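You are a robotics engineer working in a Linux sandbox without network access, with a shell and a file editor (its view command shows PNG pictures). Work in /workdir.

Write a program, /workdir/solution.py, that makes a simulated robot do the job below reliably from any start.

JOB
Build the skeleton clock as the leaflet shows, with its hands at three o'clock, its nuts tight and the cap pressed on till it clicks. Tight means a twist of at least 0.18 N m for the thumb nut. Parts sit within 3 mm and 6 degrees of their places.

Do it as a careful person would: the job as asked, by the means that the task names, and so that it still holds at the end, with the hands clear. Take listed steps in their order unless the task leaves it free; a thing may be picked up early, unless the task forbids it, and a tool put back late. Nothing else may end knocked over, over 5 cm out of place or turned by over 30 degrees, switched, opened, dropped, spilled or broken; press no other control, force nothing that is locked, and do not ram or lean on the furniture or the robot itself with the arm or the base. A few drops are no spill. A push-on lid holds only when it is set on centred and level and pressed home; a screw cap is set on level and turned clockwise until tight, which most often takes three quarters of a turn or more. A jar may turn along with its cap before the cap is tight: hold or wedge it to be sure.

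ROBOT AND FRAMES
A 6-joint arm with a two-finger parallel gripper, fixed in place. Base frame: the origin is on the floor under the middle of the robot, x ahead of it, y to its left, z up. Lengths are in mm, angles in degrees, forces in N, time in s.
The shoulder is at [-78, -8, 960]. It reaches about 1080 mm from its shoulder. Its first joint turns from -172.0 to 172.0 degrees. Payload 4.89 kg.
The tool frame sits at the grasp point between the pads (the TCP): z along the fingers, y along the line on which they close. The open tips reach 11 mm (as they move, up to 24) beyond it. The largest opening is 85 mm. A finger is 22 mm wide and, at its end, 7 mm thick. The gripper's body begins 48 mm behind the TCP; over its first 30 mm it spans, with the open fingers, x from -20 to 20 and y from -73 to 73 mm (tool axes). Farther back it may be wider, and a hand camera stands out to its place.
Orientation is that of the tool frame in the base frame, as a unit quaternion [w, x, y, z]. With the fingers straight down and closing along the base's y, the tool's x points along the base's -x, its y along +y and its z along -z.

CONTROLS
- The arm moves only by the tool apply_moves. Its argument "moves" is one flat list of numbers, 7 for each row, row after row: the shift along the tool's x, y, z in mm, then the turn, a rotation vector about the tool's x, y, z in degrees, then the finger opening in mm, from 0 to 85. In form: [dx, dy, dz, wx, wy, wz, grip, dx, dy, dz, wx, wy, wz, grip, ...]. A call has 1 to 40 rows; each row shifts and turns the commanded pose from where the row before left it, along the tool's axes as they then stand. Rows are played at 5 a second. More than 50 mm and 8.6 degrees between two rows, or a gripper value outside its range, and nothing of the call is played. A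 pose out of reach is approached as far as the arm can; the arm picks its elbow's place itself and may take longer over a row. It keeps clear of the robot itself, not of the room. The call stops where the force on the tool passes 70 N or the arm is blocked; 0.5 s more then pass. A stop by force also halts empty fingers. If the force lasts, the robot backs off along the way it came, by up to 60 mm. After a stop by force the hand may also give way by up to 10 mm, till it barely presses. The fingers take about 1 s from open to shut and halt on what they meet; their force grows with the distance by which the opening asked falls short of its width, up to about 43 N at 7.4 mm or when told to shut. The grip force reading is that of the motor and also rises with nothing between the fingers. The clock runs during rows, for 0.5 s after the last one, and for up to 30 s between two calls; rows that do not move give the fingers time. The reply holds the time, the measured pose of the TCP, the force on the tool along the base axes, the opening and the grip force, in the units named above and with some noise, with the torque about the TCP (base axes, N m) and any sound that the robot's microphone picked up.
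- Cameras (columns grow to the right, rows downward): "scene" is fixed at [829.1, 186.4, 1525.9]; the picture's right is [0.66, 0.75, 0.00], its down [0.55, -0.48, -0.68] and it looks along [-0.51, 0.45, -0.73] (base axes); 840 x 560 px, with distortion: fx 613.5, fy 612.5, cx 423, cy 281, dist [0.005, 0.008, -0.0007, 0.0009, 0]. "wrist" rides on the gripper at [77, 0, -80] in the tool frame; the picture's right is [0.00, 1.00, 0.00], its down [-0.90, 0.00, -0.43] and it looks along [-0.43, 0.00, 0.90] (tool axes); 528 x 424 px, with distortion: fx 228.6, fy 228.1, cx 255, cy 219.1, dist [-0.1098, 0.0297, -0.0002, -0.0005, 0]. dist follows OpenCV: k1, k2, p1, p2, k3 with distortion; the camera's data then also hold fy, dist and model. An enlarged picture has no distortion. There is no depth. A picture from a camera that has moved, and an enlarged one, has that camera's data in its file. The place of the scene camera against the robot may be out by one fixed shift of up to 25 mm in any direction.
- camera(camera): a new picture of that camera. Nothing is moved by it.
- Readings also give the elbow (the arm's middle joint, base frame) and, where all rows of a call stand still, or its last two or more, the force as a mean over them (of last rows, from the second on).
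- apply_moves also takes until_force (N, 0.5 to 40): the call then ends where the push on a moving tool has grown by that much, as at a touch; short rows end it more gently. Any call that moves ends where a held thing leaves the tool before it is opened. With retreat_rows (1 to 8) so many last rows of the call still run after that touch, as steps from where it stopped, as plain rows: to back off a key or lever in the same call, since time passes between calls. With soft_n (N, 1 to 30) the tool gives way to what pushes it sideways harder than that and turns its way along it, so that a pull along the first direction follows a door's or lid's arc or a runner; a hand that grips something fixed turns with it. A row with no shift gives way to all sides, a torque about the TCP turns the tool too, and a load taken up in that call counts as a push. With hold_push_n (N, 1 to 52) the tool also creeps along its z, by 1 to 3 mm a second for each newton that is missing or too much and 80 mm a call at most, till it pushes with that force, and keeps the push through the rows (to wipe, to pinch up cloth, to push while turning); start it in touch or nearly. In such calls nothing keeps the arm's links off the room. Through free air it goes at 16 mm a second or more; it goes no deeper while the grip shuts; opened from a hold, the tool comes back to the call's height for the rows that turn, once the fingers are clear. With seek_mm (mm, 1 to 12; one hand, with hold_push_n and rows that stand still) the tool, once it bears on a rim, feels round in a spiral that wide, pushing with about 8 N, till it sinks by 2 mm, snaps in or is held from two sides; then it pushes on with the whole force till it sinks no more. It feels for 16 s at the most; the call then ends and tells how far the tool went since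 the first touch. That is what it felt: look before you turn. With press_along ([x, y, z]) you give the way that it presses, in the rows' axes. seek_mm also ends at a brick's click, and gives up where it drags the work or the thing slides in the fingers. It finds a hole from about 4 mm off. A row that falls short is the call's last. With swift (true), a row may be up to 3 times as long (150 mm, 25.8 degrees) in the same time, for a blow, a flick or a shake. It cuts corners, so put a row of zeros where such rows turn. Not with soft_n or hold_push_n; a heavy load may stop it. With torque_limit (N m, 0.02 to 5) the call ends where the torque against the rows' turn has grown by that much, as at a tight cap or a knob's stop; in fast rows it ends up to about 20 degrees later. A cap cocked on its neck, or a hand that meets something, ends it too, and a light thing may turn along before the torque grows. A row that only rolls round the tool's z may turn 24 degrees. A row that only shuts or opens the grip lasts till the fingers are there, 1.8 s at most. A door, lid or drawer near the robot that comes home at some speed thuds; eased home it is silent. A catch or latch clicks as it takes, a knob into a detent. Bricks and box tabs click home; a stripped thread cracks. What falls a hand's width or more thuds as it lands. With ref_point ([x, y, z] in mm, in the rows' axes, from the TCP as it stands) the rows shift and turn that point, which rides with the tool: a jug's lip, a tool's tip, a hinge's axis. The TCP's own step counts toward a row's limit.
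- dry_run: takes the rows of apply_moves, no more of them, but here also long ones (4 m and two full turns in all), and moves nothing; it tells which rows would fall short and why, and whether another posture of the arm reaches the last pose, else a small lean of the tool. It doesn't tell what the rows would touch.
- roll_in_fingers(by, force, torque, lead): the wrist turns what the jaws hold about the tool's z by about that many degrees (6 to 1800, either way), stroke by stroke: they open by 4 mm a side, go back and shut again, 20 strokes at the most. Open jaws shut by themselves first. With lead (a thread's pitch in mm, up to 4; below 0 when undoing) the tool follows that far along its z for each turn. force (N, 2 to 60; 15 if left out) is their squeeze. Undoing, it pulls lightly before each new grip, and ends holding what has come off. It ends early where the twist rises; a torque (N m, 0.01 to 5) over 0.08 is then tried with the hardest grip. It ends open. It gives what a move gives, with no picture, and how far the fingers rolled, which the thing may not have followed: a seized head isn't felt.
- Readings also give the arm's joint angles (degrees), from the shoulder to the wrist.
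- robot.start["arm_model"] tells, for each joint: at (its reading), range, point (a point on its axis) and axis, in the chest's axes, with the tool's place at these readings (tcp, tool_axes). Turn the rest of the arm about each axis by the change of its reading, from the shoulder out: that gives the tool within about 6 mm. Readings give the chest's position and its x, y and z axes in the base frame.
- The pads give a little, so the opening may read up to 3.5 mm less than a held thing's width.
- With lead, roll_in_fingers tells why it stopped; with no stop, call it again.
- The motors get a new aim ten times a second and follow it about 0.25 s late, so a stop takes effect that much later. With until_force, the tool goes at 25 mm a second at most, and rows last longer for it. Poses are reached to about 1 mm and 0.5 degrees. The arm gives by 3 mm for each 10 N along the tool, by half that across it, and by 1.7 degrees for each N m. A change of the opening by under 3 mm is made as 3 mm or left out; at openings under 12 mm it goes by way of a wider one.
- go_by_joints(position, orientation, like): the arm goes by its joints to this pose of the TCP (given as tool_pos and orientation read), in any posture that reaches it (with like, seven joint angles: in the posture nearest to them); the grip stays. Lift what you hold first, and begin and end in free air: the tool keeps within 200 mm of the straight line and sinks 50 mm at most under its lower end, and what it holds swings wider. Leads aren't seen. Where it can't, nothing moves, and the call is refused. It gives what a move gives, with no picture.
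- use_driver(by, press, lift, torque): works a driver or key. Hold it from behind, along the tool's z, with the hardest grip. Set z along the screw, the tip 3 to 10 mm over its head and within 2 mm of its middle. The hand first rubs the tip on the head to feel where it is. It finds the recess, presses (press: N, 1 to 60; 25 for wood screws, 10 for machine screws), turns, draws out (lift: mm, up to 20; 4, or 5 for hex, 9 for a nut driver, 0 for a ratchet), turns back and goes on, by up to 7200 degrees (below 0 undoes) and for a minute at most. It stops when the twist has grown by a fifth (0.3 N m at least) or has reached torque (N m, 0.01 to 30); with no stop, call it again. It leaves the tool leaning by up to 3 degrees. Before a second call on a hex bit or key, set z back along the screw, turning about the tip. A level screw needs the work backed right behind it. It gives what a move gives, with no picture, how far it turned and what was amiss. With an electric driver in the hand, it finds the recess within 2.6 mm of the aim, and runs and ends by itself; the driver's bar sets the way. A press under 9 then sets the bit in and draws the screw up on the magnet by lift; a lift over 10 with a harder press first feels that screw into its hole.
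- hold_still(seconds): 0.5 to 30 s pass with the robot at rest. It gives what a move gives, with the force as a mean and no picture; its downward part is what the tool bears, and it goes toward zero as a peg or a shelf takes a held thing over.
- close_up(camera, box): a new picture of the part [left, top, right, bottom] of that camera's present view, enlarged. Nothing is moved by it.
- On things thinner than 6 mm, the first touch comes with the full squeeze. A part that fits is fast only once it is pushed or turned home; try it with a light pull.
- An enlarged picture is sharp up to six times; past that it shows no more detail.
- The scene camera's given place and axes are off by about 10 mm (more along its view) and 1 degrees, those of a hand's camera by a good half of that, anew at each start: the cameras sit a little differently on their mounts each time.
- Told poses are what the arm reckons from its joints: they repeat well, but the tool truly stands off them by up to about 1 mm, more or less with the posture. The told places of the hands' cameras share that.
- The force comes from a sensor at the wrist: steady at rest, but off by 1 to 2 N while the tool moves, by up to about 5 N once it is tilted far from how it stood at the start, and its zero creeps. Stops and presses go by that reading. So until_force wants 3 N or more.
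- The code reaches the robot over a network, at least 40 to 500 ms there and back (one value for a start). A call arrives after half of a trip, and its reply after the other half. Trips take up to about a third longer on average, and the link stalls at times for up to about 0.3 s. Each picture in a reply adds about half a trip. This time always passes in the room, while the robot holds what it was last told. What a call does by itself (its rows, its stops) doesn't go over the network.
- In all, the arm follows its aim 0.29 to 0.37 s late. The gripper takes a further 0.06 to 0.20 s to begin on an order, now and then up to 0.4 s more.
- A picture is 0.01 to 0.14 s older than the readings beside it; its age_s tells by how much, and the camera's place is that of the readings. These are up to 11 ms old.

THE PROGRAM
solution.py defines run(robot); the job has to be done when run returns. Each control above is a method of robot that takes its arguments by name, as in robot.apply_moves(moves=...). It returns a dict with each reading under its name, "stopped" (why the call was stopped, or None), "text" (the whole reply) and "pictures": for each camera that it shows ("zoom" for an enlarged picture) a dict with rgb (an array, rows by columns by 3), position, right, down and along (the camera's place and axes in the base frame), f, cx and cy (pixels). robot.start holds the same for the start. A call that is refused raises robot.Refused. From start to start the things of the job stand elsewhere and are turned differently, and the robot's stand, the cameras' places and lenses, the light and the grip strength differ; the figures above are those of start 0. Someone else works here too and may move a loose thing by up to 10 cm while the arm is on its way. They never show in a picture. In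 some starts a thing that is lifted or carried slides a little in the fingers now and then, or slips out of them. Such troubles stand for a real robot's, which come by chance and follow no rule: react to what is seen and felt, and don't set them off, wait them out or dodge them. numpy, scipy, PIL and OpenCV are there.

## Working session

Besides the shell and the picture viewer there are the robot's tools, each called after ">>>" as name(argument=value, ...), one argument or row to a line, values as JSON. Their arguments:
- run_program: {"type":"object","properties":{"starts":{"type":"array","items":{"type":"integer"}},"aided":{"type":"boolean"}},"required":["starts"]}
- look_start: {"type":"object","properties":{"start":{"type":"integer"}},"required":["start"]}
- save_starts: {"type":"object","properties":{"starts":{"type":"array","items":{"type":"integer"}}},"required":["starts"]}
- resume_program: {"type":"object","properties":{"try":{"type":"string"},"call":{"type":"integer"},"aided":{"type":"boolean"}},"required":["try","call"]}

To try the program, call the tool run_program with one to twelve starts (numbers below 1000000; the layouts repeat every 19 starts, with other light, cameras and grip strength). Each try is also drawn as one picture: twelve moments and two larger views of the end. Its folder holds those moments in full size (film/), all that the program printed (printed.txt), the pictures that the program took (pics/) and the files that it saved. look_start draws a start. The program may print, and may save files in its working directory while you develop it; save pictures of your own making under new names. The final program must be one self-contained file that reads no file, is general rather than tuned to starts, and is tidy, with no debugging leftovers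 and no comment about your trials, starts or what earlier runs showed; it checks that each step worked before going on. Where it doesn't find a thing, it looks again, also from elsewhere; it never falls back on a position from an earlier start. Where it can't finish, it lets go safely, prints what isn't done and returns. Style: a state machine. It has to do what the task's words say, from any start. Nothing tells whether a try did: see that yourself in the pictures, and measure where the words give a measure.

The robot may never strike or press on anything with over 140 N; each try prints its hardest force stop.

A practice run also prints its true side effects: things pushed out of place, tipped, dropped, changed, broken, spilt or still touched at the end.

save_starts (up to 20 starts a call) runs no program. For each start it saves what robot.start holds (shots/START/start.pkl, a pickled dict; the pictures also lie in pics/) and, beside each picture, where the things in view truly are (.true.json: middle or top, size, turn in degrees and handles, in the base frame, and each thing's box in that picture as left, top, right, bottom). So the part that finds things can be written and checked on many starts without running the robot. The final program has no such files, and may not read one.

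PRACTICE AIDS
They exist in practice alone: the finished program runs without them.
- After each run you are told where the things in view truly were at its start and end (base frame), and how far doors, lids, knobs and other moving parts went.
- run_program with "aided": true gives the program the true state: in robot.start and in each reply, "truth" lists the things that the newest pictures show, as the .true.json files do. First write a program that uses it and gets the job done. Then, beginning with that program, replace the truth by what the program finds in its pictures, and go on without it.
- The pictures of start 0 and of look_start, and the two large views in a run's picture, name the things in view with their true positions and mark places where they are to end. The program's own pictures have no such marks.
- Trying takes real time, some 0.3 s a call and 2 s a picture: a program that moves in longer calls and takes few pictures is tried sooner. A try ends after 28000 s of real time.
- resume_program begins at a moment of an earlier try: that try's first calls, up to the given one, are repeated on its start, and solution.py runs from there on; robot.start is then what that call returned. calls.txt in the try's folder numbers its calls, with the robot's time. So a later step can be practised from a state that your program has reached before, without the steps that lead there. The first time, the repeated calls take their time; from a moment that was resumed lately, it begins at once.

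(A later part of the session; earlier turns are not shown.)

```bash
cd /workdir && cat src/c_hand* src/d_vision*
```

```text
# --------------------------------------------------------------------------- arm and gripper

SHOULDER = np.array([60.0, 0.0, 960.0])            # on the axis of the first joint
WRIST_BEHIND, WRIST_ASIDE, WRIST_OFFSET, WRIST_RADIUS = 242.1, 134.1, 100.0, 62.0
MAX_STRETCH, MAX_ROLL = 811.0, 169.0
CAMERA = pose([[0, -0.9036, -0.4284], [1, 0, 0], [0, -0.4284, 0.9036]], (77, 0, -80))
DOWN = turn(y=180)                                 # fingers down, camera towards -x
WIDE_OPEN, SHUT = 85.0, 0.0

PALM = np.vstack([grid((-20, 20), (-40, 40), [-48]), grid((-40, 40), (-42, 42), [-75])])
HOUSINGS = [grid((-42, 42), (-42, 42), (-75, -130)), grid((58, 98), (-20, 20), (-100, -60)),
            grid((-67, -40), (-19, 19), (-100, -58))]


def finger_reach(opening):
    """How far the finger tips stand beyond the TCP."""
    return math.sqrt(57 ** 2 - ((opening - 12) / 2) ** 2) - 32.5


def finger_blocks(opening):
    """Convex blocks (corner points, tool frame) that enclose the fingers and their links."""
    tip, pad = finger_reach(opening), opening / 2
    blocks = [np.vstack([grid((-11, 11), (pad, pad + 7), [tip]),
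                         grid((-11, 11), (pad, pad + 7), [tip - 38])]),
              np.vstack([grid((-8, 8), (pad + 7, pad + 12), [tip - 12]),
                         grid((-14, 14), (pad + 4, pad + 20), [tip - 36]),
                         grid((-14, 14), (pad + 4, pad + 34), [tip - 52])]),
              np.vstack([grid((-20, 20), (pad + 1, pad + 20), [tip - 40]),
                         grid((-20, 20), (pad + 1, pad + 36), [tip - 58]),
                         grid((-20, 20), (20, 73), [-80])])]
    return blocks + [block * [1, -1, 1] for block in blocks]


def skin(block, pitch):
    """Points on and just under the surface of a convex block."""
    points = grid(*(span(low, high, pitch) for low, high in zip(block.min(0), block.max(0))))
    faces = ConvexHull(block).equations
    outside = (points @ faces[:, :3].T + faces[:, 3]).max(1)
    return np.vstack([block, points[(outside < 0.01) & (outside > -0.7 * pitch)]])


@cache
def finger_points(opening):
    return np.vstack([skin(block, 4) for block in finger_blocks(opening)])


BODY_POINTS = np.vstack([skin(block, 7) for block in [PALM, *HOUSINGS]])


def wrist_of(tool):
    """The two ends of the wrist's last link, and where the forearm meets it."""
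    axis = tool[:3, 2]
    outer = tool[:3, 3] - WRIST_BEHIND * axis
    x, y, _ = outer - SHOULDER
    swing = math.atan2(y, x) - math.asin(min(1, WRIST_ASIDE / math.hypot(x, y)))
    side = np.array([-math.sin(swing), math.cos(swing), 0])
    inner = outer - WRIST_OFFSET * unit(np.cross(axis, side))
    return outer, inner, inner - WRIST_ASIDE * side


def posture(tool):
    """How far the arm is stretched, and the roll of its last joint, with the tool there."""
    outer, inner, forearm = wrist_of(tool)
    back, own = inner - outer, tool[:3, 0]
    roll = math.atan2(own @ np.cross(tool[:3, 2], back), own @ back)
    return norm(forearm - SHOULDER), math.degrees(roll)


def bearing(point):
    return heading(point - SHOULDER)


def distance_out(point):
    return norm((point - SHOULDER)[:2])


def strain(tool):
    """How awkward a tool pose is; infinite if the arm cannot take it. It is least with the
    camera on the robot's side, where it stays clear of the leaflet behind the work."""
    stretch, roll = posture(tool)
    overhang = distance_out(wrist_of(tool)[0]) - distance_out(tool[:3, 3])
    if stretch > MAX_STRETCH or abs(roll) > MAX_ROLL or overhang > 150:
        return math.inf
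    return (roll / 100) ** 4 + (max(0, stretch - 788) / 12) ** 2 + max(0, overhang - 20) / 25


def facing_out(point):
    """Axes at the point with x leading straight away from the robot."""
    return pose(rotation((0, 0, bearing(point))), point)

# --------------------------------------------------------------------------- seeing

SEARCH_SCALE = 1.25     # pixels a millimetre at which parts are searched for and rated
EDGE_FLOOR = 4.0        # gradients much weaker than this count as grain
LEAST_SCORE = 0.35      # a part is not believed in below this agreement
# A fit goes through stages: the picture's scale, the edges used and their reach in pixels.
COARSE_STAGES = [(SEARCH_SCALE, COARSE, 3), (SEARCH_SCALE, COARSE, 2), (SEARCH_SCALE, COARSE, 2)]
FINE_STAGES = [(2.5, FINE, 3), (2.5, FINE, 2), (5, FINE, 2), (10, FINE, 2), (10, FINE, 2)]


class View:
    """An undistorted picture and the true pose of the camera that took it."""

    def __init__(self, rgb, focal, centre, camera, clear, grey=128):
        self.rgb, self.focal, self.centre, self.camera = rgb, focal, centre, camera
        self.clear = clear                      # where the gripper is not in the way
        self.grey = grey                        # the brightness of the bare table
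        self.reductions = {}

    def project(self, points):
        local = carry(inverse(self.camera), points)
        return self.focal * local[..., :2] / np.maximum(local[..., 2:], 1) + self.centre

    def rays(self, pixels):
        flat = (np.asarray(pixels, float) - self.centre) / self.focal
        return unit(np.concatenate([flat, np.ones_like(flat[..., :1])], -1) @ self.camera[:3, :3].T)

    def on_plane(self, pixels, point, normal=UP):
        rays, eye = self.rays(pixels), self.camera[:3, 3]
        return eye + rays * ((point - eye) @ normal / (rays @ normal))[..., None]

    def scale_at(self, point):
        return self.focal / max(carry(inverse(self.camera), point)[2], 30)

    def reduced(self, point, scale=SEARCH_SCALE):
        """This view at no more than about `scale` pixels a millimetre near the point."""
        level = round(3 * math.log2(self.scale_at(point) / scale))
        if level <= 0:
            return self
        if level not in self.reductions:
            k = 2 ** (-level / 3)
            rgb, clear = (cv2.resize(image, None, fx=k, fy=k, interpolation=cv2.INTER_AREA)
                          for image in (self.rgb, self.clear))
            self.reductions[level] = View(rgb, self.focal * k, (self.centre + 0.5) * k - 0.5,
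                                          self.camera, clear, self.grey)
        return self.reductions[level]

    def shows(self, points):
        return sample(self.clear, self.project(points)) > 0.9

    def colours(self, points):
        return sample(self.rgb, self.project(points))[self.shows(points)]

    @cached_property
    def tensor(self):
        """Gradient structure: its strength and the two parts of its doubled angle."""
        image = cv2.GaussianBlur(16 * np.sqrt(self.rgb), (0, 0), 0.7)
        gx = cv2.Scharr(image, cv2.CV_32F, 1, 0, scale=1 / 32)
        gy = cv2.Scharr(image, cv2.CV_32F, 0, 1, scale=1 / 32)
        return np.dstack([(gx * gx + gy * gy).sum(2), (gx * gx - gy * gy).sum(2),
                          2 * (gx * gy).sum(2)])

    @cached_property
    def directions(self):
        """Doubled edge angles, near unit length on any clear edge, and the `clear` mask."""
        strength = self.tensor[..., :1]
        floor = EDGE_FLOOR ** 2 + 0.25 * cv2.dilate(strength, np.ones((5, 5)))[..., None]
        return np.dstack([self.tensor[..., 1:] / (strength + floor) * 1.25, self.clear])


def sample(image, pixels):
    """Bilinear values of the image at pixels (..., 2); zero outside."""
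    pixels = np.asarray(pixels, np.float32)
    flat = pixels.reshape(-1, 2)
    padded = np.zeros((len(flat) // 1024 + 1, 1024, 2), np.float32)
    padded.reshape(-1, 2)[:len(flat)] = flat
    values = cv2.remap(image, padded, None, cv2.INTER_LINEAR)
    return values.reshape(-1, *image.shape[2:])[:len(flat)].reshape(
        *pixels.shape[:-1], *image.shape[2:])


def trace(model, edges, poses, view):
    """Pixels, unit normals and visibility of a model's edge samples for a stack of poses."""
    local = (inverse(view.camera) @ poses).astype(np.float32)
    rows = np.ascontiguousarray(edges.T, np.float32)
    axes, origin = local[:, :3, :3], local[:, :3, 3:]
    x, y, depth = np.moveaxis(axes @ rows[POINT] + origin, 1, 0)
    tx, ty, tz = np.moveaxis(axes @ rows[TANGENT], 1, 0)
    depth = np.maximum(depth, 1)
    x, y = x / depth, y / depth
    nx, ny = ty - y * tz, x * tz - tx
    size = np.sqrt(nx * nx + ny * ny) + 1e-6
    sx, sy, sz = np.moveaxis(-axes.transpose(0, 2, 1) @ origin - rows[POINT], 1, 0)
    (px, py, pz), (fx, fy, fz), (least, most) = rows[POINT], rows[NORMAL], rows[SHOWS]
    facing = (sx * fx + sy * fy + sz * fz) / np.sqrt(sx * sx + sy * sy + sz * sz)
    visible = (facing > least) & (facing < most)
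    radius, top = model.hub
    if radius:
        way = np.clip(-(px * sx + py * sy) / (sx * sx + sy * sy + 1e-3), 0,
                      np.maximum(top - pz, 0) / np.maximum(sz, 1))
        visible &= (way <= 0) | ((px + way * sx) ** 2 + (py + way * sy) ** 2 > (radius + 0.3) ** 2)
    pixels = [float(view.focal) * a + float(c) for a, c in zip((x, y), view.centre)]
    return np.stack(pixels, -1), np.stack([nx / size, ny / size], -1), visible


def agreement(model, edges, poses, view):
    """For each pose, how well the picture's edges follow the model's: 0 by chance, 1 at best.

    Samples out of view are left out, but a pose needs a fair share of them in view."""
    pixels, normals, visible = trace(model, edges, poses.reshape(-1, 4, 4), view)
    seen = sample(view.directions, pixels)
    nx, ny = normals[..., 0], normals[..., 1]
    match = seen[..., 0] * (nx * nx - ny * ny) + seen[..., 1] * 2 * nx * ny
    used = visible & (seen[..., 2] > 0.9)
    weight = np.maximum(0.75 * used.sum(1) + 0.25 * visible.sum(1), 0.5 * visible.sum(1) + 1)
    return (match * used).sum(1) / weight


def nearest_edges(view, pixels, normals, reach):
    """The strongest edge within `reach` pixels along each normal, and whether it is a fit one."""
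    steps = np.arange(-reach - 1, reach + 2.0)
    seen = sample(view.tensor, pixels[:, None] + steps[:, None] * normals[:, None])
    nx, ny = normals[:, :1], normals[:, 1:]
    across = (seen[..., 0] + seen[..., 1] * (nx * nx - ny * ny) + seen[..., 2] * 2 * nx * ny) / 2
    size = np.sqrt(np.maximum(across, 0))
    left, middle, right = size[:, :-2], size[:, 1:-1], size[:, 2:]
    fit = ((middle >= left) & (middle >= right) & (middle > 0.6 * EDGE_FLOOR)
           & (across[:, 1:-1] > 0.7 * seen[:, 1:-1, 0]))
    best = (fit * np.sqrt(middle) * np.exp(-(steps[1:-1] / reach) ** 2)).argmax(1)
    pick = np.arange(len(pixels)), best
    bend = np.minimum(left[pick] - 2 * middle[pick] + right[pick], -1e-3)
    offset = steps[1:-1][best] + np.clip(0.5 * (left[pick] - right[pick]) / bend, -0.5, 0.5)
    return pixels + offset[:, None] * normals, fit[pick] & (sample(view.clear, pixels) > 0.9)


def refine(model, start, views, slack, stages=COARSE_STAGES + FINE_STAGES):
    """Fits a pose to the edges in the views. `slack` is how far the pose is expected to be off
    along and about its own axes (six figures, mm and degrees, about the top of the bore)."""
    origin, step = start @ shift(*model.top), np.zeros(6)

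    def placed(change):
        return nudged(origin, change) @ shift(*-model.top)

    for scale, flags, reach in stages:
        edges, pairs = model.edges_with(flags), []
        for view in views:
            view = view.reduced(origin[:3, 3], scale)
            pixels, normals, visible = (a[0] for a in trace(model, edges, placed(step)[None], view))
            found, fit = nearest_edges(view, pixels, normals, reach)
            fit &= visible
            pairs.append((view, edges[fit, POINT], found[fit], normals[fit]))

        def misses(change):
            frame = placed(change)
            return np.concatenate([((view.project(carry(frame, points)) - found) * normals).sum(1)
                                   for view, points, found, normals in pairs])

        now = misses(step)
        slopes = np.stack([(misses(step + 0.01 * e) - now) / 0.01 for e in np.eye(6)], 1)
        stiffness, change = np.diag(1 / np.square(slack)), np.zeros(6)
        for softness in (reach, reach / 2, reach / 3, reach / 4):
            weights = 1 / (1 + ((now + slopes @ change) / softness) ** 2)
            change = -np.linalg.solve(slopes.T @ (weights[:, None] * slopes) + stiffness,
                                      slopes.T @ (weights * now) + stiffness @ step)
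        step = step + change
    return placed(step)


def rate(model, frame, views):
    """Mean agreement of a pose with the views."""
    edges, point = model.edges_with(COARSE), carry(frame, model.top)
    return float(np.mean([agreement(model, edges, frame[None], view.reduced(point))[0]
                          for view in views]))


def spot_response(image, scale, inner, outer):
    """How much brighter a disc is than the ring round it (radii in mm)."""
    half = math.ceil(outer * scale)
    distance = np.hypot(*np.mgrid[-half:half + 1, -half:half + 1]) / scale
    core, ring = distance <= inner, (distance > (inner + outer) / 2) & (distance <= outer)
    return cv2.filter2D(image, -1, (core / core.sum() - ring / ring.sum()).astype(np.float32))


def spots(view, kind, scale):
    """Pixels that may be a bore, a hand's hub, the cap or a screw, the clearest first."""
    light = np.log(view.rgb + 12)
    grey, yellow = light.mean(2), light[..., 1] - light[..., 2]
    image, inner, outer, least = {"bore": (-grey, 2.4, 6, 0.12), "hub": (-grey, 6.5, 13, 0.12),
                                  "brass": (yellow, 6, 14, 0.12),
                                  "screw": (grey, 2.6, 6.5, 0.2)}[kind]
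    response = spot_response(image, scale, inner, outer) * (view.clear > 0.9)
    window = np.ones((2 * math.ceil(1.5 * inner * scale) + 1,) * 2)
    rows, columns = np.nonzero((response >= cv2.dilate(response, window)) & (response > least))
    order = np.argsort(-response[rows, columns])
    return np.stack([columns, rows], 1)[order].astype(float)


def colour_fits(model, frame, views):
    """Whether the part's face has its colour. Pictures are balanced so that the table is grey."""
    seen = np.vstack([view.colours(carry(frame, model.face)) for view in views])
    if len(seen) < 3:
        return False
    unclipped = seen[seen.max(1) < 235]
    glare = len(unclipped) < 0.25 * len(seen)
    red, green, blue = np.median(seen if glare else unclipped, axis=0) + 4
    yellowness = (green - blue) / max(red - blue, 1)
    return {"copper": red > 1.3 * blue and (yellowness < 0.56 or glare),
            "brass": (blue < 0.6 * green and yellowness > 0.5) or (glare and blue < red),
            "steel": red < 1.2 * green and blue > 0.72 * green,
            "white": red < 1.2 * green and blue > 0.7 * green and green > 110,
            "blued": blue > 1.03 * red,
            "black": red < 1.25 * green and green < 140}[model.colour]


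def leanings(limit, pitch):
    """Turns that tip the z axis by up to `limit` in all directions, and their angles."""
    vectors = np.vstack([around(a, count=max(1, round(6.3 * a / pitch)))
                         for a in np.arange(0, limit + 1, pitch)])
    return np.array([turn(*v) for v in vectors]), np.linalg.norm(vectors, axis=1)


def showing(model, frame, views, steepest=62):
    """Those of the views that show a good part of the model, and not edge on."""
    points = carry(frame, model.edges[::4, POINT])
    return [view for view in views if view.shows(points).mean() > 0.5
            and angle_between(view.camera[:3, 3] - frame[:3, 3], frame[:3, 2]) < steepest]


def best(items, count):
    return sorted(items, key=lambda item: -item[0])[:count]


def hypotheses(model, view, views, level, heights, max_tilt, within=np.inf, keep=3):
    """The likeliest poses of a part that grow from spots in `view`, as judged by all `views`.

    The part's foot is taken to lie at one of `heights` along the z of pose `level`, to lean by
    up to `max_tilt` from it and to be no farther than `within` from its origin."""
    origin, normal = level[:3, 3], level[:3, 2]
    middle = view.on_plane(np.array(view.rgb.shape[1::-1]) / 2, origin, normal)
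    focus = middle if within > 150 else carry(level, model.top)
    view = view.reduced(focus)
    edges, rounds = model.edges_with(COARSE), model.edges_with(COARSE | ROUND)
    few, rounds = edges[::len(edges) // 90 + 1], rounds[::len(rounds) // 70 + 1]
    leans, angles = leanings(max_tilt, 8)
    centred = all(norm(anchor[:2]) == 0 for _, anchor in model.anchors)
    spins = np.array([turn(z=a) for a in
                      span(0, model.symmetry if centred else 360, 90 / model.radius)[:-1]])
    some = slice(len(heights) // 4, None, max(1, len(heights) // 2))

    seated = []
    for kind, anchor in model.anchors:
        pixels = spots(view, kind, view.scale_at(focus))
        places = np.stack([view.on_plane(pixels, carry(level, (0, 0, anchor[2] + h)), normal)
                           for h in heights], 1)
        near = np.linalg.norm(places - origin, axis=2).min(1) < within + norm(anchor)
        for choices in places[near][:50]:
            seats = np.array([pose(level[:3, :3], place) for place in choices])
            score, likely, back = 0, seats[some], inverse(shift(*anchor))
            if centred:
                leaned = (likely[:, None] @ leans).reshape(-1, 4, 4)
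                scores = agreement(model, rounds, leaned @ back, view)
                score, likely = scores.max(), np.vstack([likely, leaned[np.argsort(-scores)[:6]]])
            seated.append((score, likely, seats, back))

    spun = []
    for _, likely, seats, back in best(seated, 16 if centred else len(seated)):
        scores = agreement(model, few, likely[:, None] @ spins @ back, view)
        seat, spin = divmod(scores.argmax(), len(spins))
        guess = likely[seat] @ spins[spin] @ back
        if colour_fits(model, guess, [view]):
            spun.append((scores.max(), guess, seats[:, None] @ leans @ spins[spin] @ back))

    found = []
    for _, guess, poses in best(spun, keep + 1):
        judges = [v.reduced(guess[:3, 3]) for v in showing(model, guess, views)] or [view]
        scores = np.mean([agreement(model, few, poses, v) for v in judges], 0)
        scores -= 0.002 * np.tile(angles, len(heights))
        found.append((scores.max(), poses.reshape(-1, 4, 4)[scores.argmax()]))
    return [frame for _, frame in best(found, keep)]


@dataclass(eq=False)
class Sighting:
    model: Model
    pose: np.ndarray
    score: float = 1.0

    @property
    def top(self):
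        return carry(self.pose, self.model.top)

    @property
    def middle(self):
        return carry(self.pose, self.model.top / 2)

    @property
    def tops(self):
        return carry(self.pose, self.model.tops)

    def covers(self, point):
        """Whether the point lies in or under this part."""
        tops = self.tops
        above = np.linalg.norm(tops[:, :2] - point[:2], axis=1) < 4
        return bool((tops[above, 2] > point[2] - 2.5).any())


def sight(model, start, views, slack=(3, 3, 4, 5, 5, 5), fine=True):
    """Fits a part from a first guess; the score is 0 if its colour is wrong."""
    views = showing(model, start, views)
    if not views:
        return Sighting(model, start, 0.0)
    frame = refine(model, start, views, slack, COARSE_STAGES + fine * FINE_STAGES)
    if model is DIAL:
        marks = [np.vstack([view.colours(carry(frame, around(1.5) + DIAL_MARK * [1, side, 1]))
                            for view in views]) for side in (1, -1)]
        redness = [(m[:, 0] - m[:, 1]).mean() if len(m) else 40 for m in marks]
        frame = frame if redness[0] >= redness[1] else frame @ turn(z=180)
    return Sighting(model, frame, rate(model, frame, views) * colour_fits(model, frame, views))


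def candidates(model, views, level, heights, within=np.inf, fine=False):
    """Sightings of one kind of part in a set of views, the best first."""
    found = [sight(model, guess, views, fine=fine) for view in views
             for guess in hypotheses(model, view, views, level, heights, model.max_tilt, within)]
    return sorted(found, key=lambda sighting: -sighting.score)


def distinct(sightings, known):
    """The sure sightings that take up no room of a known thing or of a better sighting."""
    kept = []
    for sighting in sorted(sightings, key=lambda sighting: -sighting.score):
        if sighting.score > LEAST_SCORE and not any(
                other.covers(sighting.middle) or norm((other.top - sighting.top)[:2]) < 12
                for other in known + kept):
            kept.append(sighting)
    return kept


def screw_pixel(view, point, reach):
    """Where a screw head within `reach` of the point shows in the view, or None."""
    pitch, rim = 0.2, 23
    axis = np.arange(-rim - round(reach / pitch), rim + round(reach / pitch) + 1) * pitch
    if not view.shows(point + around(reach + 4, count=8)).all():
        return None
    patch = sample(view.rgb.min(2), view.project(point + grid(axis, axis, [0])))
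    distance = np.hypot(*np.mgrid[-rim:rim + 1, -rim:rim + 1]) * pitch
    head = (distance > 1.5) & (distance < 2.7)
    dark = (distance < 1.1) | ((distance > 3.4) & (distance < 4.4))
    kernel = (head / head.sum() - dark / dark.sum()).astype(np.float32)
    response = cv2.filter2D(patch.reshape(len(axis), -1), -1, kernel)[rim:-rim, rim:-rim]
    peak = np.array(np.unravel_index(response.argmax(), response.shape))
    if response.max() < 20 or peak.min() == 0 or peak.max() == len(response) - 1:
        return None
    lines = response[peak[0] - 1:peak[0] + 2, peak[1]], response[peak[0], peak[1] - 1:peak[1] + 2]
    finer = [0.5 * (a - c) / min(a - 2 * b + c, -1e-6) for a, b, c in lines]
    return view.project(point + [*(axis[peak + rim] + np.array(finer) * pitch), 0])


def screws_seen(view, frame, reach):
    """(screw, pixel) for each screw that shows near where the board's pose puts it."""
    found = [(screw, screw_pixel(view, carry(frame, screw), reach)) for screw in SCREWS]
    return [(screw, pixel) for screw, pixel in found if pixel is not None]


def looks_bare(points, views):
    """For each point, the share of the views showing it in which it has the table's grey."""
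    shown, bare = np.zeros(len(points)), np.zeros(len(points))
    for view in views:
        view = view.reduced(points.mean(0), 0.7)
        light, shows = np.log(sample(view.rgb, view.project(points)) + 8), view.shows(points)
        shown += shows
        brightness = np.exp(light[:, 1]) / (view.grey + 8)
        bare += shows & (np.ptp(light, axis=1) < 0.13) & (brightness > 0.55) & (brightness < 1.35)
    return bare / np.maximum(shown, 1)


def stands_free(sighting, views):
    """Whether there is bare table beside it, as there is not beside a figure in the leaflet."""
    ring = sighting.pose[:3, 3] + around(sighting.model.radius + 18)
    return looks_bare(ring, showing(sighting.model, sighting.pose, views) or views).mean() > 0.15
```

```bash
cd /workdir && cat src/e_robot* src/f_plan*
```

```text
# --------------------------------------------------------------------------- driving the robot

class Trouble(Exception):
    """Something went otherwise than planned, and the step has to be taken up again."""


class Dropped(Trouble):
    pass


@dataclass
class Load:
    """A part in the fingers and its pose in the tool frame."""
    model: Model
    pose: np.ndarray

    def tool_for(self, part_pose):
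        return part_pose @ inverse(self.pose)


class Arm:
    """Plays poses as rows and keeps track of the commanded pose and of the readings."""

    def __init__(self, robot):
        self.robot, self.load, self.snapped = robot, None, False
        self.slack = np.zeros(3)                # by which the tool last fell short of its aim
        self.read(robot.start)
        self.aim, self.grip = self.tool, WIDE_OPEN

    def read(self, reply):
        w, x, y, z = reply["orientation"]
        self.tool = pose(Rotation.from_quat([x, y, z, w]).as_matrix(), reply["tool_pos"])
        self.opening = reply["grip_width"]
        self.snapped |= any(sound in str(reply.get("heard")) for sound in ("snap", "click"))
        self.force, self.torque = np.array(reply["contact_force"]), np.array(reply["ft_torque"])

    @property
    def part(self):
        """Where the held part is."""
        return self.tool @ self.load.pose

    def play(self, poses, grip=None, rest=0, **guards):
        """Moves through the poses, then stands for `rest` rows. Returns why it stopped, if so."""
        self.grip = self.grip if grip is None else grip
        poses = list(poses)
        poses += [poses[-1] if poses else self.aim] * rest
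        for first in range(0, len(poses), 40):
            rows, aims = [], [self.aim]
            for target in poses[first:first + 40]:
                way = inverse(aims[-1]) @ target
                row = np.r_[way[:3, 3].round(1), rotation_vector(way).round(2)]
                rows += [*map(float, row), float(self.grip)]
                aims.append(nudged(aims[-1], row))
            reply = self.robot.apply_moves(moves=rows, **guards)
            self.read(reply)
            self.aim = self.stopped_at(aims) if reply["stopped"] else aims[-1]
            if self.load and self.opening < self.load.model.width - 5:
                name, self.load = self.load.model.name, None
                raise Dropped(f"the {name} slipped out of the fingers")
            if reply["stopped"]:
                return reply["stopped"]
        return None

    def stopped_at(self, aims):
        """The commanded pose after a stop: on the rows' line, as far along as the tool got."""
        line = [step for a, b in zip(aims, aims[1:]) for step in [a, *between(a, b, 0.3, 0.5)]]
        gaps = [norm((step - self.tool)[:3] * [60, 60, 60, 1]) for step in line]
        return line[int(np.argmin(gaps))] if min(gaps) < 4 else self.tool

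    def go(self, goal, stride=45.0, **options):
        return self.play(between(self.aim, goal, stride), **options)

    def travel(self, poses, grip=None):
        """Moves through free air, where nothing should stop it."""
        starts = [self.aim, *poses[:-1]]
        steps = [step for a, b in zip(starts, poses) for step in between(a, b)]
        stop = self.play(steps, grip, rest=1)
        if stop or norm((self.tool - self.aim)[:3, 3]) > 5:
            self.aim = self.tool
            raise Trouble(f"the arm did not get where it was sent ({stop})")

    def settle(self, goal):
        """Goes gently to a pose near by and works off the play of the joints."""
        for _ in range(3):
            miss = inverse(self.tool) @ goal
            if norm(miss[:2, 3]) < 0.35 and abs(miss[2, 3]) < 0.8 and angle_of(miss) < 0.4:
                break
            if self.go(self.aim @ miss, stride=5, until_force=6):
                raise Trouble("the hand met something")
        self.slack = (self.aim - self.tool)[:3, 3]

    def lower(self, depth, force=8):
        """Goes gently down by `depth`. Returns whether it met something on the way."""
        before = self.force[2]
        stop = self.go(raised(self.aim, -depth), stride=2, until_force=force)
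        return bool(stop) or self.force[2] > before + 2.5

    def set_grip(self, opening):
        self.play([], opening, rest=1)

    def let_go(self, opening):
        self.load = None
        self.set_grip(opening)

    def twist_about(self, point):
        """The torque on the tool about the vertical through the point, in N m."""
        lever = (self.tool[:3, 3] - point) / 1000
        return float((self.torque + np.cross(lever, self.force))[2])


@dataclass
class Shot:
    """A picture of the wrist camera, with the pose and state of the tool that took it."""
    picture: dict
    tool: np.ndarray
    blocks: list                    # what stands in the way, in the tool frame


class Eye:
    """The wrist camera, with its place on the gripper and its colour cast as calibrated."""

    def __init__(self, robot, arm):
        self.robot, self.arm = robot, arm
        self.lens = robot.start["pictures"]["wrist"]
        self.size = np.array(self.lens["rgb"].shape[1::-1])
        self.told = arm.tool[:3, :3].T @ self.axes(self.lens)
        self.mount, self.gain, self.grey = pose(self.told, CAMERA[:3, 3]), np.ones(3), 128

    @staticmethod
    def axes(picture):
        axes = np.stack([picture["right"], picture["down"], picture["along"]], axis=1)
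        return Rotation.from_matrix(axes).as_matrix()

    def box_round(self, points):
        """The part of the full picture that holds the points, in the picture's proportions."""
        local = carry(inverse(self.arm.tool @ self.mount), points).reshape(-1, 3)
        flat = np.clip(local[:, :2] / np.maximum(local[:, 2:], 20), -1.4, 1.4)
        squared, (k1, k2) = (flat ** 2).sum(1, keepdims=True), self.lens["dist"][:2]
        pixels = self.lens["f"] * flat * (1 + k1 * squared + k2 * squared ** 2)
        pixels = np.clip(pixels + [self.lens["cx"], self.lens["cy"]], 0, self.size)
        size = self.size * np.clip((np.ptp(pixels, axis=0) / self.size).max(), 1 / 6, 1)
        corner = np.clip((pixels.min(0) + pixels.max(0) - size) / 2, 0, self.size - size)
        return [*corner, *(corner + size)]

    def shoot(self, box, past_load=True):
        reply = self.robot.close_up(camera="wrist", box=[round(float(side)) for side in box])
        picture, arm = reply["pictures"]["zoom"], self.arm
        blocks = [PALM, *finger_blocks(arm.opening)]
        if arm.load and past_load:
            blocks.append(carry(arm.load.pose, arm.load.model.body * [1.05, 1.05, 1]))
        return Shot(picture, pose(self.axes(picture) @ self.told.T, arm.tool[:3, 3]), blocks)

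    def view_of(self, shot):
        picture = shot.picture
        view = View((picture["rgb"] * self.gain).astype(np.float32), picture["f"],
                    np.array([picture["cx"], picture["cy"]]), shot.tool @ self.mount,
                    np.ones(picture["rgb"].shape[:2], np.float32), self.grey)
        for block in shot.blocks:
            corners = np.clip(view.project(carry(shot.tool, block)), -3e4, 3e4)
            cv2.fillConvexPoly(view.clear, cv2.convexHull(corners.astype(np.int32)), 0)
        return view

    def look(self, points, past_load=True):
        return self.view_of(self.shoot(self.box_round(points), past_load))

    def look_at(self, model, frame, margin, past_load=True):
        ring = around(margin, count=8)
        return self.look(carry(frame, model.body[::7])[:, None] + ring, past_load)

    def balance(self, shots, points):
        """Sets the colour gains so that the table, which most of the points lie on, is grey."""
        self.gain = np.ones(3)
        colours = np.vstack([self.view_of(shot).colours(points) for shot in shots]) + 1
        casts = np.log(colours / colours[:, 1:2])
        cast = np.median(casts, axis=0)
        for count in (len(casts) // 2, len(casts) // 3):
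            cast = np.median(casts[np.argsort(abs(casts - cast).max(1))[:count]], axis=0)
        self.gain, self.grey = np.exp(-cast), np.median(colours[:, 1])


def viewpoint(point, distance, aside=0, back=0):
    """A tool pose from which the camera sees the point ahead of the fingers. It looks from
    `aside` degrees to one side, and from as much farther back as the arm's reach demands."""
    for lean in range(back, 60, 5):
        tool = (facing_out(point) @ turn(y=-lean) @ turn(x=aside) @ DOWN
                @ turn(y=-10) @ shift(z=-distance) @ turn(y=10) @ shift(*-CAMERA[:3, 3]))
        if posture(raised(tool, 20))[0] < MAX_STRETCH - 13:
            return tool
    raise Trouble("no place to look from is within reach")


def fit_board(guess, seen, calibrate=False):
    """The level board pose that best explains its screws; `seen` holds (view, screw, pixel).

    With `calibrate` its height and a correction to the camera's mount are fitted too.
    Returns the pose, the correction and how far off each screw then is."""
    def unpack(values):
        x, y, spin, z, *correction = np.r_[values, np.zeros(10 - len(values))]
        return guess @ shift(x, y, z) @ turn(z=spin), nudged(np.eye(4), correction)

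    def misses(values):
        frame, correction = unpack(values)
        out = []
        for view, screw, pixel in seen:
            local = carry(inverse(view.camera @ correction) @ frame, screw)
            out.append(local[:2] - (pixel - view.centre) / view.focal * local[2])
        return np.concatenate([*out, values * reluctance])

    reluctance = np.array([0.02, 0.02, 0.15] + calibrate * [0.01, 0.03, 0.03, 0.03, 0.3, 0.3, 0.3])
    fit = least_squares(misses, np.zeros(len(reluctance)), loss="soft_l1", f_scale=0.3)
    return *unpack(fit.x), np.linalg.norm(fit.fun[:2 * len(seen)].reshape(-1, 2), axis=1)


# --------------------------------------------------------------------------- planning

CLUTTER_HEIGHT = 14     # of the peg board and the dial's rest, which are not searched for
LOOSE_HEIGHT = 45       # a loose part stays under this, wherever it is put


class Relief:
    """The height of the known things over each square millimetre of the table."""

    def __init__(self, table, points, clutter=CLUTTER_HEIGHT):
        self.table, self.points, self.clutter = table, points, clutter
        self.corner = points[:, :2].min(0) - 40
        cells = np.rint(points[:, :2] - self.corner).astype(int)
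        self.map = np.full(cells.max(0) + 41, table, np.float32)
        np.maximum.at(self.map, tuple(cells.T), points[:, 2])
        self.widened = {}

    def height(self, points, margin):
        """The greatest height within `margin` of each point."""
        if margin not in self.widened:
            brush = cv2.getStructuringElement(cv2.MORPH_ELLIPSE, (2 * margin + 1,) * 2)
            self.widened[margin] = cv2.dilate(self.map, brush)
        cells = np.rint(points[:, :2] - self.corner).astype(int)
        return self.widened[margin][tuple(np.clip(cells, 0, np.array(self.map.shape) - 1).T)]

    def room(self, points, margin, floor=0):
        """How far the points could sink; all over the table something `floor` high may stand."""
        return float((points[:, 2] - np.maximum(self.height(points, margin),
                                                self.table + floor)).min())

    def crowding(self, tool, opening):
        """How hemmed in the hand is at this pose; infinite if it would touch something."""
        fingers, body = carry(tool, finger_points(round(opening))), bulk(tool)
        if self.room(fingers, 2) < -0.5 or self.room(body, 5, self.clutter) < 2:
            return math.inf
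        return (sum(self.room(fingers, margin) < -0.5 for margin in (4, 7, 11))
                + sum(self.room(body, 11, self.clutter) < room for room in (6, 12, 20)))

    def lift_needed(self, tool, opening, load):
        """How far the pose has to be raised to travel safely there."""
        points = [carry(tool, finger_points(round(opening))[::3]), bulk(tool)[::3]]
        if load:
            points.append(carry(tool @ load.pose, load.model.body))
        return max(0.0, 10 - self.room(np.vstack(points), 24, LOOSE_HEIGHT))


def bulk(tool):
    """Points of the gripper's body, its camera and the underside of the wrist."""
    under = np.vstack([around(WRIST_RADIUS, -20, 16), around(40, -WRIST_RADIUS, 16)])
    return np.vstack([carry(tool, BODY_POINTS), *(joint + under for joint in wrist_of(tool))])


def within_reach(tool):
    """The pose, drawn towards or pushed away from the robot as far as the arm needs."""
    outward = facing_out(tool[:3, 3])[:3, 0]
    tool = shift(*outward * max(0, 430 - distance_out(tool[:3, 3]))) @ tool
    while posture(tool)[0] > MAX_STRETCH + 1:
        tool = shift(*-2 * outward) @ tool
    return tool


def sweep(start, goal):
    """Poses from start to goal that turn about the vertical the way the last joint allows."""
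    relative = Rotation.from_matrix(goal[:3, :3] @ start[:3, :3].T).as_quat()
    short = wrap(2 * math.degrees(math.atan2(relative[2], relative[3])))
    rest = rotation_vector(start[:3, :3].T @ rotation((0, 0, -short)) @ goal[:3, :3])
    way = (goal - start)[:3, 3]
    for angle in (short, short - math.copysign(360, short)):
        count = math.ceil(max(norm(way) / 30, (abs(angle) + norm(rest)) / 7, 1))
        poses = [pose(rotation((0, 0, angle * t)) @ start[:3, :3] @ rotation(rest * t),
                      start[:3, 3] + way * t) for t in np.linspace(0, 1, count + 1)]
        if np.abs(np.diff([posture(within_reach(step))[1] for step in poses])).max() < 90:
            break
    return poses


def route(start, goal, relief, opening, load=None):
    """Poses that lead up from the start, over everything in between and to above the goal."""
    poses = [within_reach(step) for step in sweep(start, goal)]
    for _ in range(2):
        needed = np.array([relief.lift_needed(step, opening, load) for step in poses])
        heights = np.array([step[2, 3] for step in poses])
        safe = maximum_filter1d(np.where(needed > 0, heights + needed, 0), 3)
        steps = np.abs(np.subtract.outer(np.arange(len(poses)), np.arange(len(poses))))
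        lifts = np.maximum((safe - 15 * steps).max(1) - heights, 0)
        poses = [within_reach(raised(step, lift)) for step, lift in zip(poses, lifts)]
    return poses


def grasp_of(model, spin, pitch, roll, tip_height):
    """The tool's pose in the frame of a part that it holds across the bore.

    A pitched finger leads with one corner, which is brought near the bore so that the pad
    still covers it."""
    lean = math.radians(abs(pitch))
    beside = np.clip(1.5 / max(math.tan(lean), 1e-6), 3, 11 * math.cos(lean))
    corner = math.copysign(1, pitch)
    return (turn(z=spin) @ shift(-corner * beside, 0, tip_height)
            @ turn(y=-pitch) @ DOWN @ turn(x=roll)
            @ shift(-corner * 11, 0, -finger_reach(model.width)))


def laid_flat(model, frame, table):
    """A pose that is level and on the table within the error of sight, made exactly so."""
    if tilt_of(frame) < 3.5 and frame[2, 3] < table + 1.3:
        frame = aligned(frame, frame[:3, 2], UP, model.top)
        frame[2, 3] = table
    return frame


def open_width(model):
    return model.width + (10 if model is BELL else 13)


def approach(sighting, tool):
    """The pose from which the fingers slide down round the part."""
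    model = sighting.model
    return shift(*sighting.pose[:3, 2] * (model.top[2] - model.tip_height + 10)) @ tool


def effort(tool, load, relief, opening):
    """The cost of taking or leaving a part at this tool pose, coming straight from above."""
    cost = strain(tool)
    if cost < math.inf:
        cost += max(relief.crowding(tool, opening), relief.crowding(tool, load.model.width))
    if cost < math.inf:
        cost += strain(raised(tool, relief.lift_needed(tool, opening, load))) / 4
    return cost


def grasps(sighting, relief, views, higher=0):
    """(cost, grasp) for the ways to take the part from where it lies, the cheapest first."""
    model, options = sighting.model, []
    opening = open_width(model)
    tip_height = max(model.tip_height, relief.table + 0.2 - sighting.pose[2, 3]) + higher
    spins, rolls = range(0, 360, 12), (0,)
    if model is BRIDGE:
        spins, rolls = (0, 180), (0, -7, 7, -14, 14, -20, 20)
    pitches = [sign * pitch for pitch in (8, 14, 20, 26, 32, 38, 44, 50) for sign in (1, -1)]
    tips = grid((-11, 0, 11), np.outer((1, -1), (opening / 2, opening / 2 + 8)).ravel(),
                [finger_reach(opening)])
    for spin, pitch, roll in itertools.product(spins, [0, *pitches], rolls):
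        grasp = grasp_of(model, spin, pitch, roll, tip_height)
        tool = sighting.pose @ grasp
        cost = effort(tool, Load(model, inverse(grasp)), relief, opening)
        if cost == math.inf or relief.crowding(approach(sighting, tool), opening) == math.inf:
            continue
        cost += abs(pitch) / 5 + abs(roll) / 2
        if pitch > 20:
            cost += 14                              # the camera would see the part edge on
        if model.symmetry == 360 and grasp[1, 0] < -0.2:
            cost += 6                               # the fingers would hide the pointer
        if model.tip_height < 5 and sighting.pose[2, 3] < relief.table + 10:
            cost += 12 * np.mean(looks_bare(carry(tool, tips), views) == 0)
        options.append((cost, grasp))
    if not options and higher < 3:
        return grasps(sighting, relief, views, higher + 1.5)
    return sorted(options, key=lambda option: option[0])


@dataclass(eq=False)
class Step:
    """One part of the leaflet: the pin that takes it and where it ends on the board."""
    name: str
    model: Model
    pin: tuple
    seat: float                     # height of its foot when it is home
    rest: float = 0                 # and where it stops when it is only set on, if higher
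    spins: tuple = ()               # the ways it may face; any if empty

    def pose(self, board, height, spin=0):
        return board @ shift(*self.pin[:2], height) @ turn(z=spin)


STEPS = [Step("copper gear", COPPER_GEAR, PIN_A, 18.5),
         Step("steel gear", STEEL_GEAR, PIN_B, 18.5),
         Step("brass gear", BRASS_GEAR, ARBOR, 18.5),
         Step("bridge", BRIDGE, ARBOR, 50.5, spins=(0, 180)),
         Step("dial", DIAL, ARBOR, 56.5, spins=(0,)),
         Step("left thumb nut", NUT, LEFT_STUD, 59.5, rest=66),
         Step("right thumb nut", NUT, RIGHT_STUD, 59.5, rest=66),
         Step("bell", BELL, BELL_STUD, 30.5),
         Step("bell's thumb nut", NUT, BELL_STUD, 52, rest=58),
         Step("hour hand at three", HOUR_HAND, ARBOR, 70.5, spins=(-90,)),
         Step("minute hand at twelve", MINUTE_HAND, ARBOR, 80.5, spins=(0,)),
         Step("cap", CAP, ARBOR, 91.5, rest=92.5)]
THREAD_PITCH, FIRST_TURN, STROKE_OPENING = 1.25, 100, 35


def placing(step, board, load, relief):
    """(cost, spin) of the easiest way to set the held part on its pin."""
    turns = (0, FIRST_TURN / 2, FIRST_TURN) if step.model is NUT else (0,)
    options = []
    for spin in step.spins or range(0, 360, 12):
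        tools = [load.tool_for(step.pose(board, step.rest or step.seat, spin - angle))
                 for angle in turns]
        options.append((max(map(strain, tools)), spin, tools))
    cheapest = math.inf, 0
    for least, spin, tools in sorted(options, key=lambda option: option[0]):
        if least < cheapest[0]:
            cost = max(effort(tool, load, relief, open_width(step.model)) for tool in tools)
            cheapest = min(cheapest, (cost, spin))
    return cheapest


def best_grasp(options, step, board, relief):
    """The cheapest upright grasp that also lets the part be set on its pin, or None."""
    chosen, least, placings = None, math.inf, {}
    for cost, grasp in options:
        if cost < least and grasp[2, 0] > -0.36 and abs(grasp[2, 1]) < 0.01:
            kind = grasp.tobytes() if step.spins else round(grasp[2, 0], 2)
            if kind not in placings:
                placings[kind] = placing(step, board, Load(step.model, inverse(grasp)), relief)[0]
            if cost + placings[kind] < least:
                chosen, least = grasp, cost + placings[kind]
    return chosen


def stroke(step, board, relief):
    """How to hold a nut for turning it, and its spin at the start and the end of a stroke."""
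    spins, options = range(0, 720, 10), []
    for pitch in (0, 8, 14, 20, 26, 32):
        load = Load(NUT, inverse(grasp_of(NUT, 0, pitch, 0, NUT.tip_height)))
        free = [strain(load.tool_for(step.pose(board, step.rest + 15, spin))) < 2.2
                and relief.crowding(load.tool_for(step.pose(board, step.seat, spin)),
                                    STROKE_OPENING) < math.inf for spin in spins[:36]]
        for easy, run in itertools.groupby(spins, key=lambda spin: free[spin % 360 // 10]):
            run = list(run)
            length = run[-1] - run[0]
            if easy and length >= 40:
                options.append((min(length, 130) - 3 * pitch + length / 100, load, run[-1], run[0]))
    if not options:
        raise Trouble("there is no room to turn the nut")
    return best(options, 1)[0][1:]


def free_spot(load, near, relief, views):
    """A pose on bare table, well within reach, at which the held part can be put down."""
    pitch = 5
    axis = np.arange(-1000, 1001, pitch)
    cells = carry(shift(*SHOULDER[:2], relief.table), grid(axis, axis, [0]))
    bare = (looks_bare(cells, views) > 0.5) & (relief.height(cells, 4) < relief.table + 0.5)
    bare = cv2.medianBlur(bare.reshape(len(axis), -1).astype(np.uint8), 3)
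    bare[[0, -1]], bare[:, [0, -1]] = 0, 0
    patches = cv2.connectedComponents(bare, connectivity=4)[1]
    bare = (patches == np.bincount(patches[bare > 0], minlength=2).argmax()) * bare
    space = pitch * cv2.distanceTransform(bare, cv2.DIST_L2, 5)
    taken = cells[bare.ravel() == 0] + CLUTTER_HEIGHT * UP
    relief = Relief(relief.table, np.vstack([relief.points, taken]), clutter=0)
    options = []
    for spin in range(0, 360, 20):
        foot = carry(turn(z=spin), load.model.body[::5])[:, :2] / pitch
        for index in 3 * np.argwhere(space[::3, ::3] > 30):
            cell = cells[index[0] * len(axis) + index[1]]
            gap = space[tuple(np.clip(np.rint(index + foot).astype(int), 0, len(axis) - 1).T)].min()
            if gap >= 15 and 520 < distance_out(cell) < 860:
                options.append((norm(cell - near) / 150 - min(gap, 40) / 8,
                                pose(rotation((0, 0, spin)), cell)))
    chosen, least = None, math.inf
    for cost, spot in sorted(options, key=lambda option: option[0]):
        tool = raised(load.tool_for(spot), 8)
        if cost < least and cost + strain(tool) < least:
            cost += effort(tool, load, relief, open_width(load.model))
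            if cost < least:
                chosen, least = spot, cost
    if chosen is None:
        raise Trouble("there is no free place on the table")
    return chosen


def staging(sighting, options, relief, views):
    """One of the grasps, and a place on the table at which that grasp can put the part down."""
    for _, grasp in options[:8]:
        with suppress(Trouble):
            load = Load(sighting.model, inverse(grasp))
            return grasp, free_spot(load, sighting.top, relief, views)
    raise Trouble(f"there is no place to put the {sighting.model.name} down")


def fit_in_hand(load, tool, view):
    """Where the held part is in the fingers, or None if the view does not show it there.

    One view tells little about distance. So the part is taken to have stayed put, or to have
    sagged under its weight, unless the finest edges speak clearly for a shift to the side."""
    model, expected = load.model, tool @ load.pose
    limit = 36 if model.symmetry == 72 else 14
    spins = span(-limit, limit, 80 / model.radius) if model.symmetry else [0]
    side, pads = unit(np.cross(tool[:3, 1], UP)), carry(tool, (0, 0, finger_reach(model.width) - 4))
    slides = grid(range(-7, 8), range(-4, 10), range(-16, 17, 4))
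    poses = np.array([pose(rotation(swing * tool[:3, 1]), pads + aside * side - sag * UP)
                      for aside, sag, swing in slides]) @ shift(*-pads) @ expected
    poses = poses[:, None] @ np.array([turn(z=a) for a in spins])
    edges = model.edges_with(COARSE)
    scores = agreement(model, edges[::len(edges) // 90 + 1], poses, view.reduced(pads))
    scores = scores.reshape(len(slides), -1) - (abs(slides) @ [0.02, 0.004, 0.002])[:, None]
    still = np.abs(slides).sum(1).argmin()
    starts = [(poses[still, scores[still].argmax()], (0.5, 0.5, 0.01, 0.3, 0.3, 3))]
    for _ in range(8):
        slide, spin = np.unravel_index(scores.argmax(), scores.shape)
        starts.append((poses[slide, spin], (0.05, 0.05, 2, 2, 2, 3)))
        scores[(abs(slides - slides[slide]) <= [0, 1, 4]).all(1)] = -1
    fits = np.array([refine(model, start, [view], slack, FINE_STAGES) for start, slack in starts])
    moves = carry(inverse(expected), pads) @ fits[:, :3, :3].transpose(0, 2, 1)
    moves += fits[:, :3, 3] - pads
    doubt = 0.08 * np.maximum(abs(moves @ side) - 0.5, 0) + 0.01 * abs(moves[:, 2])
    doubt[1:] += 0.03
    scores = agreement(model, model.edges_with(FINE), fits, view.reduced(pads, 3.5))
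    likeliest = (scores - doubt).argmax()
    return Load(model, inverse(tool) @ fits[likeliest]) if scores[likeliest] > 0.2 else None
```

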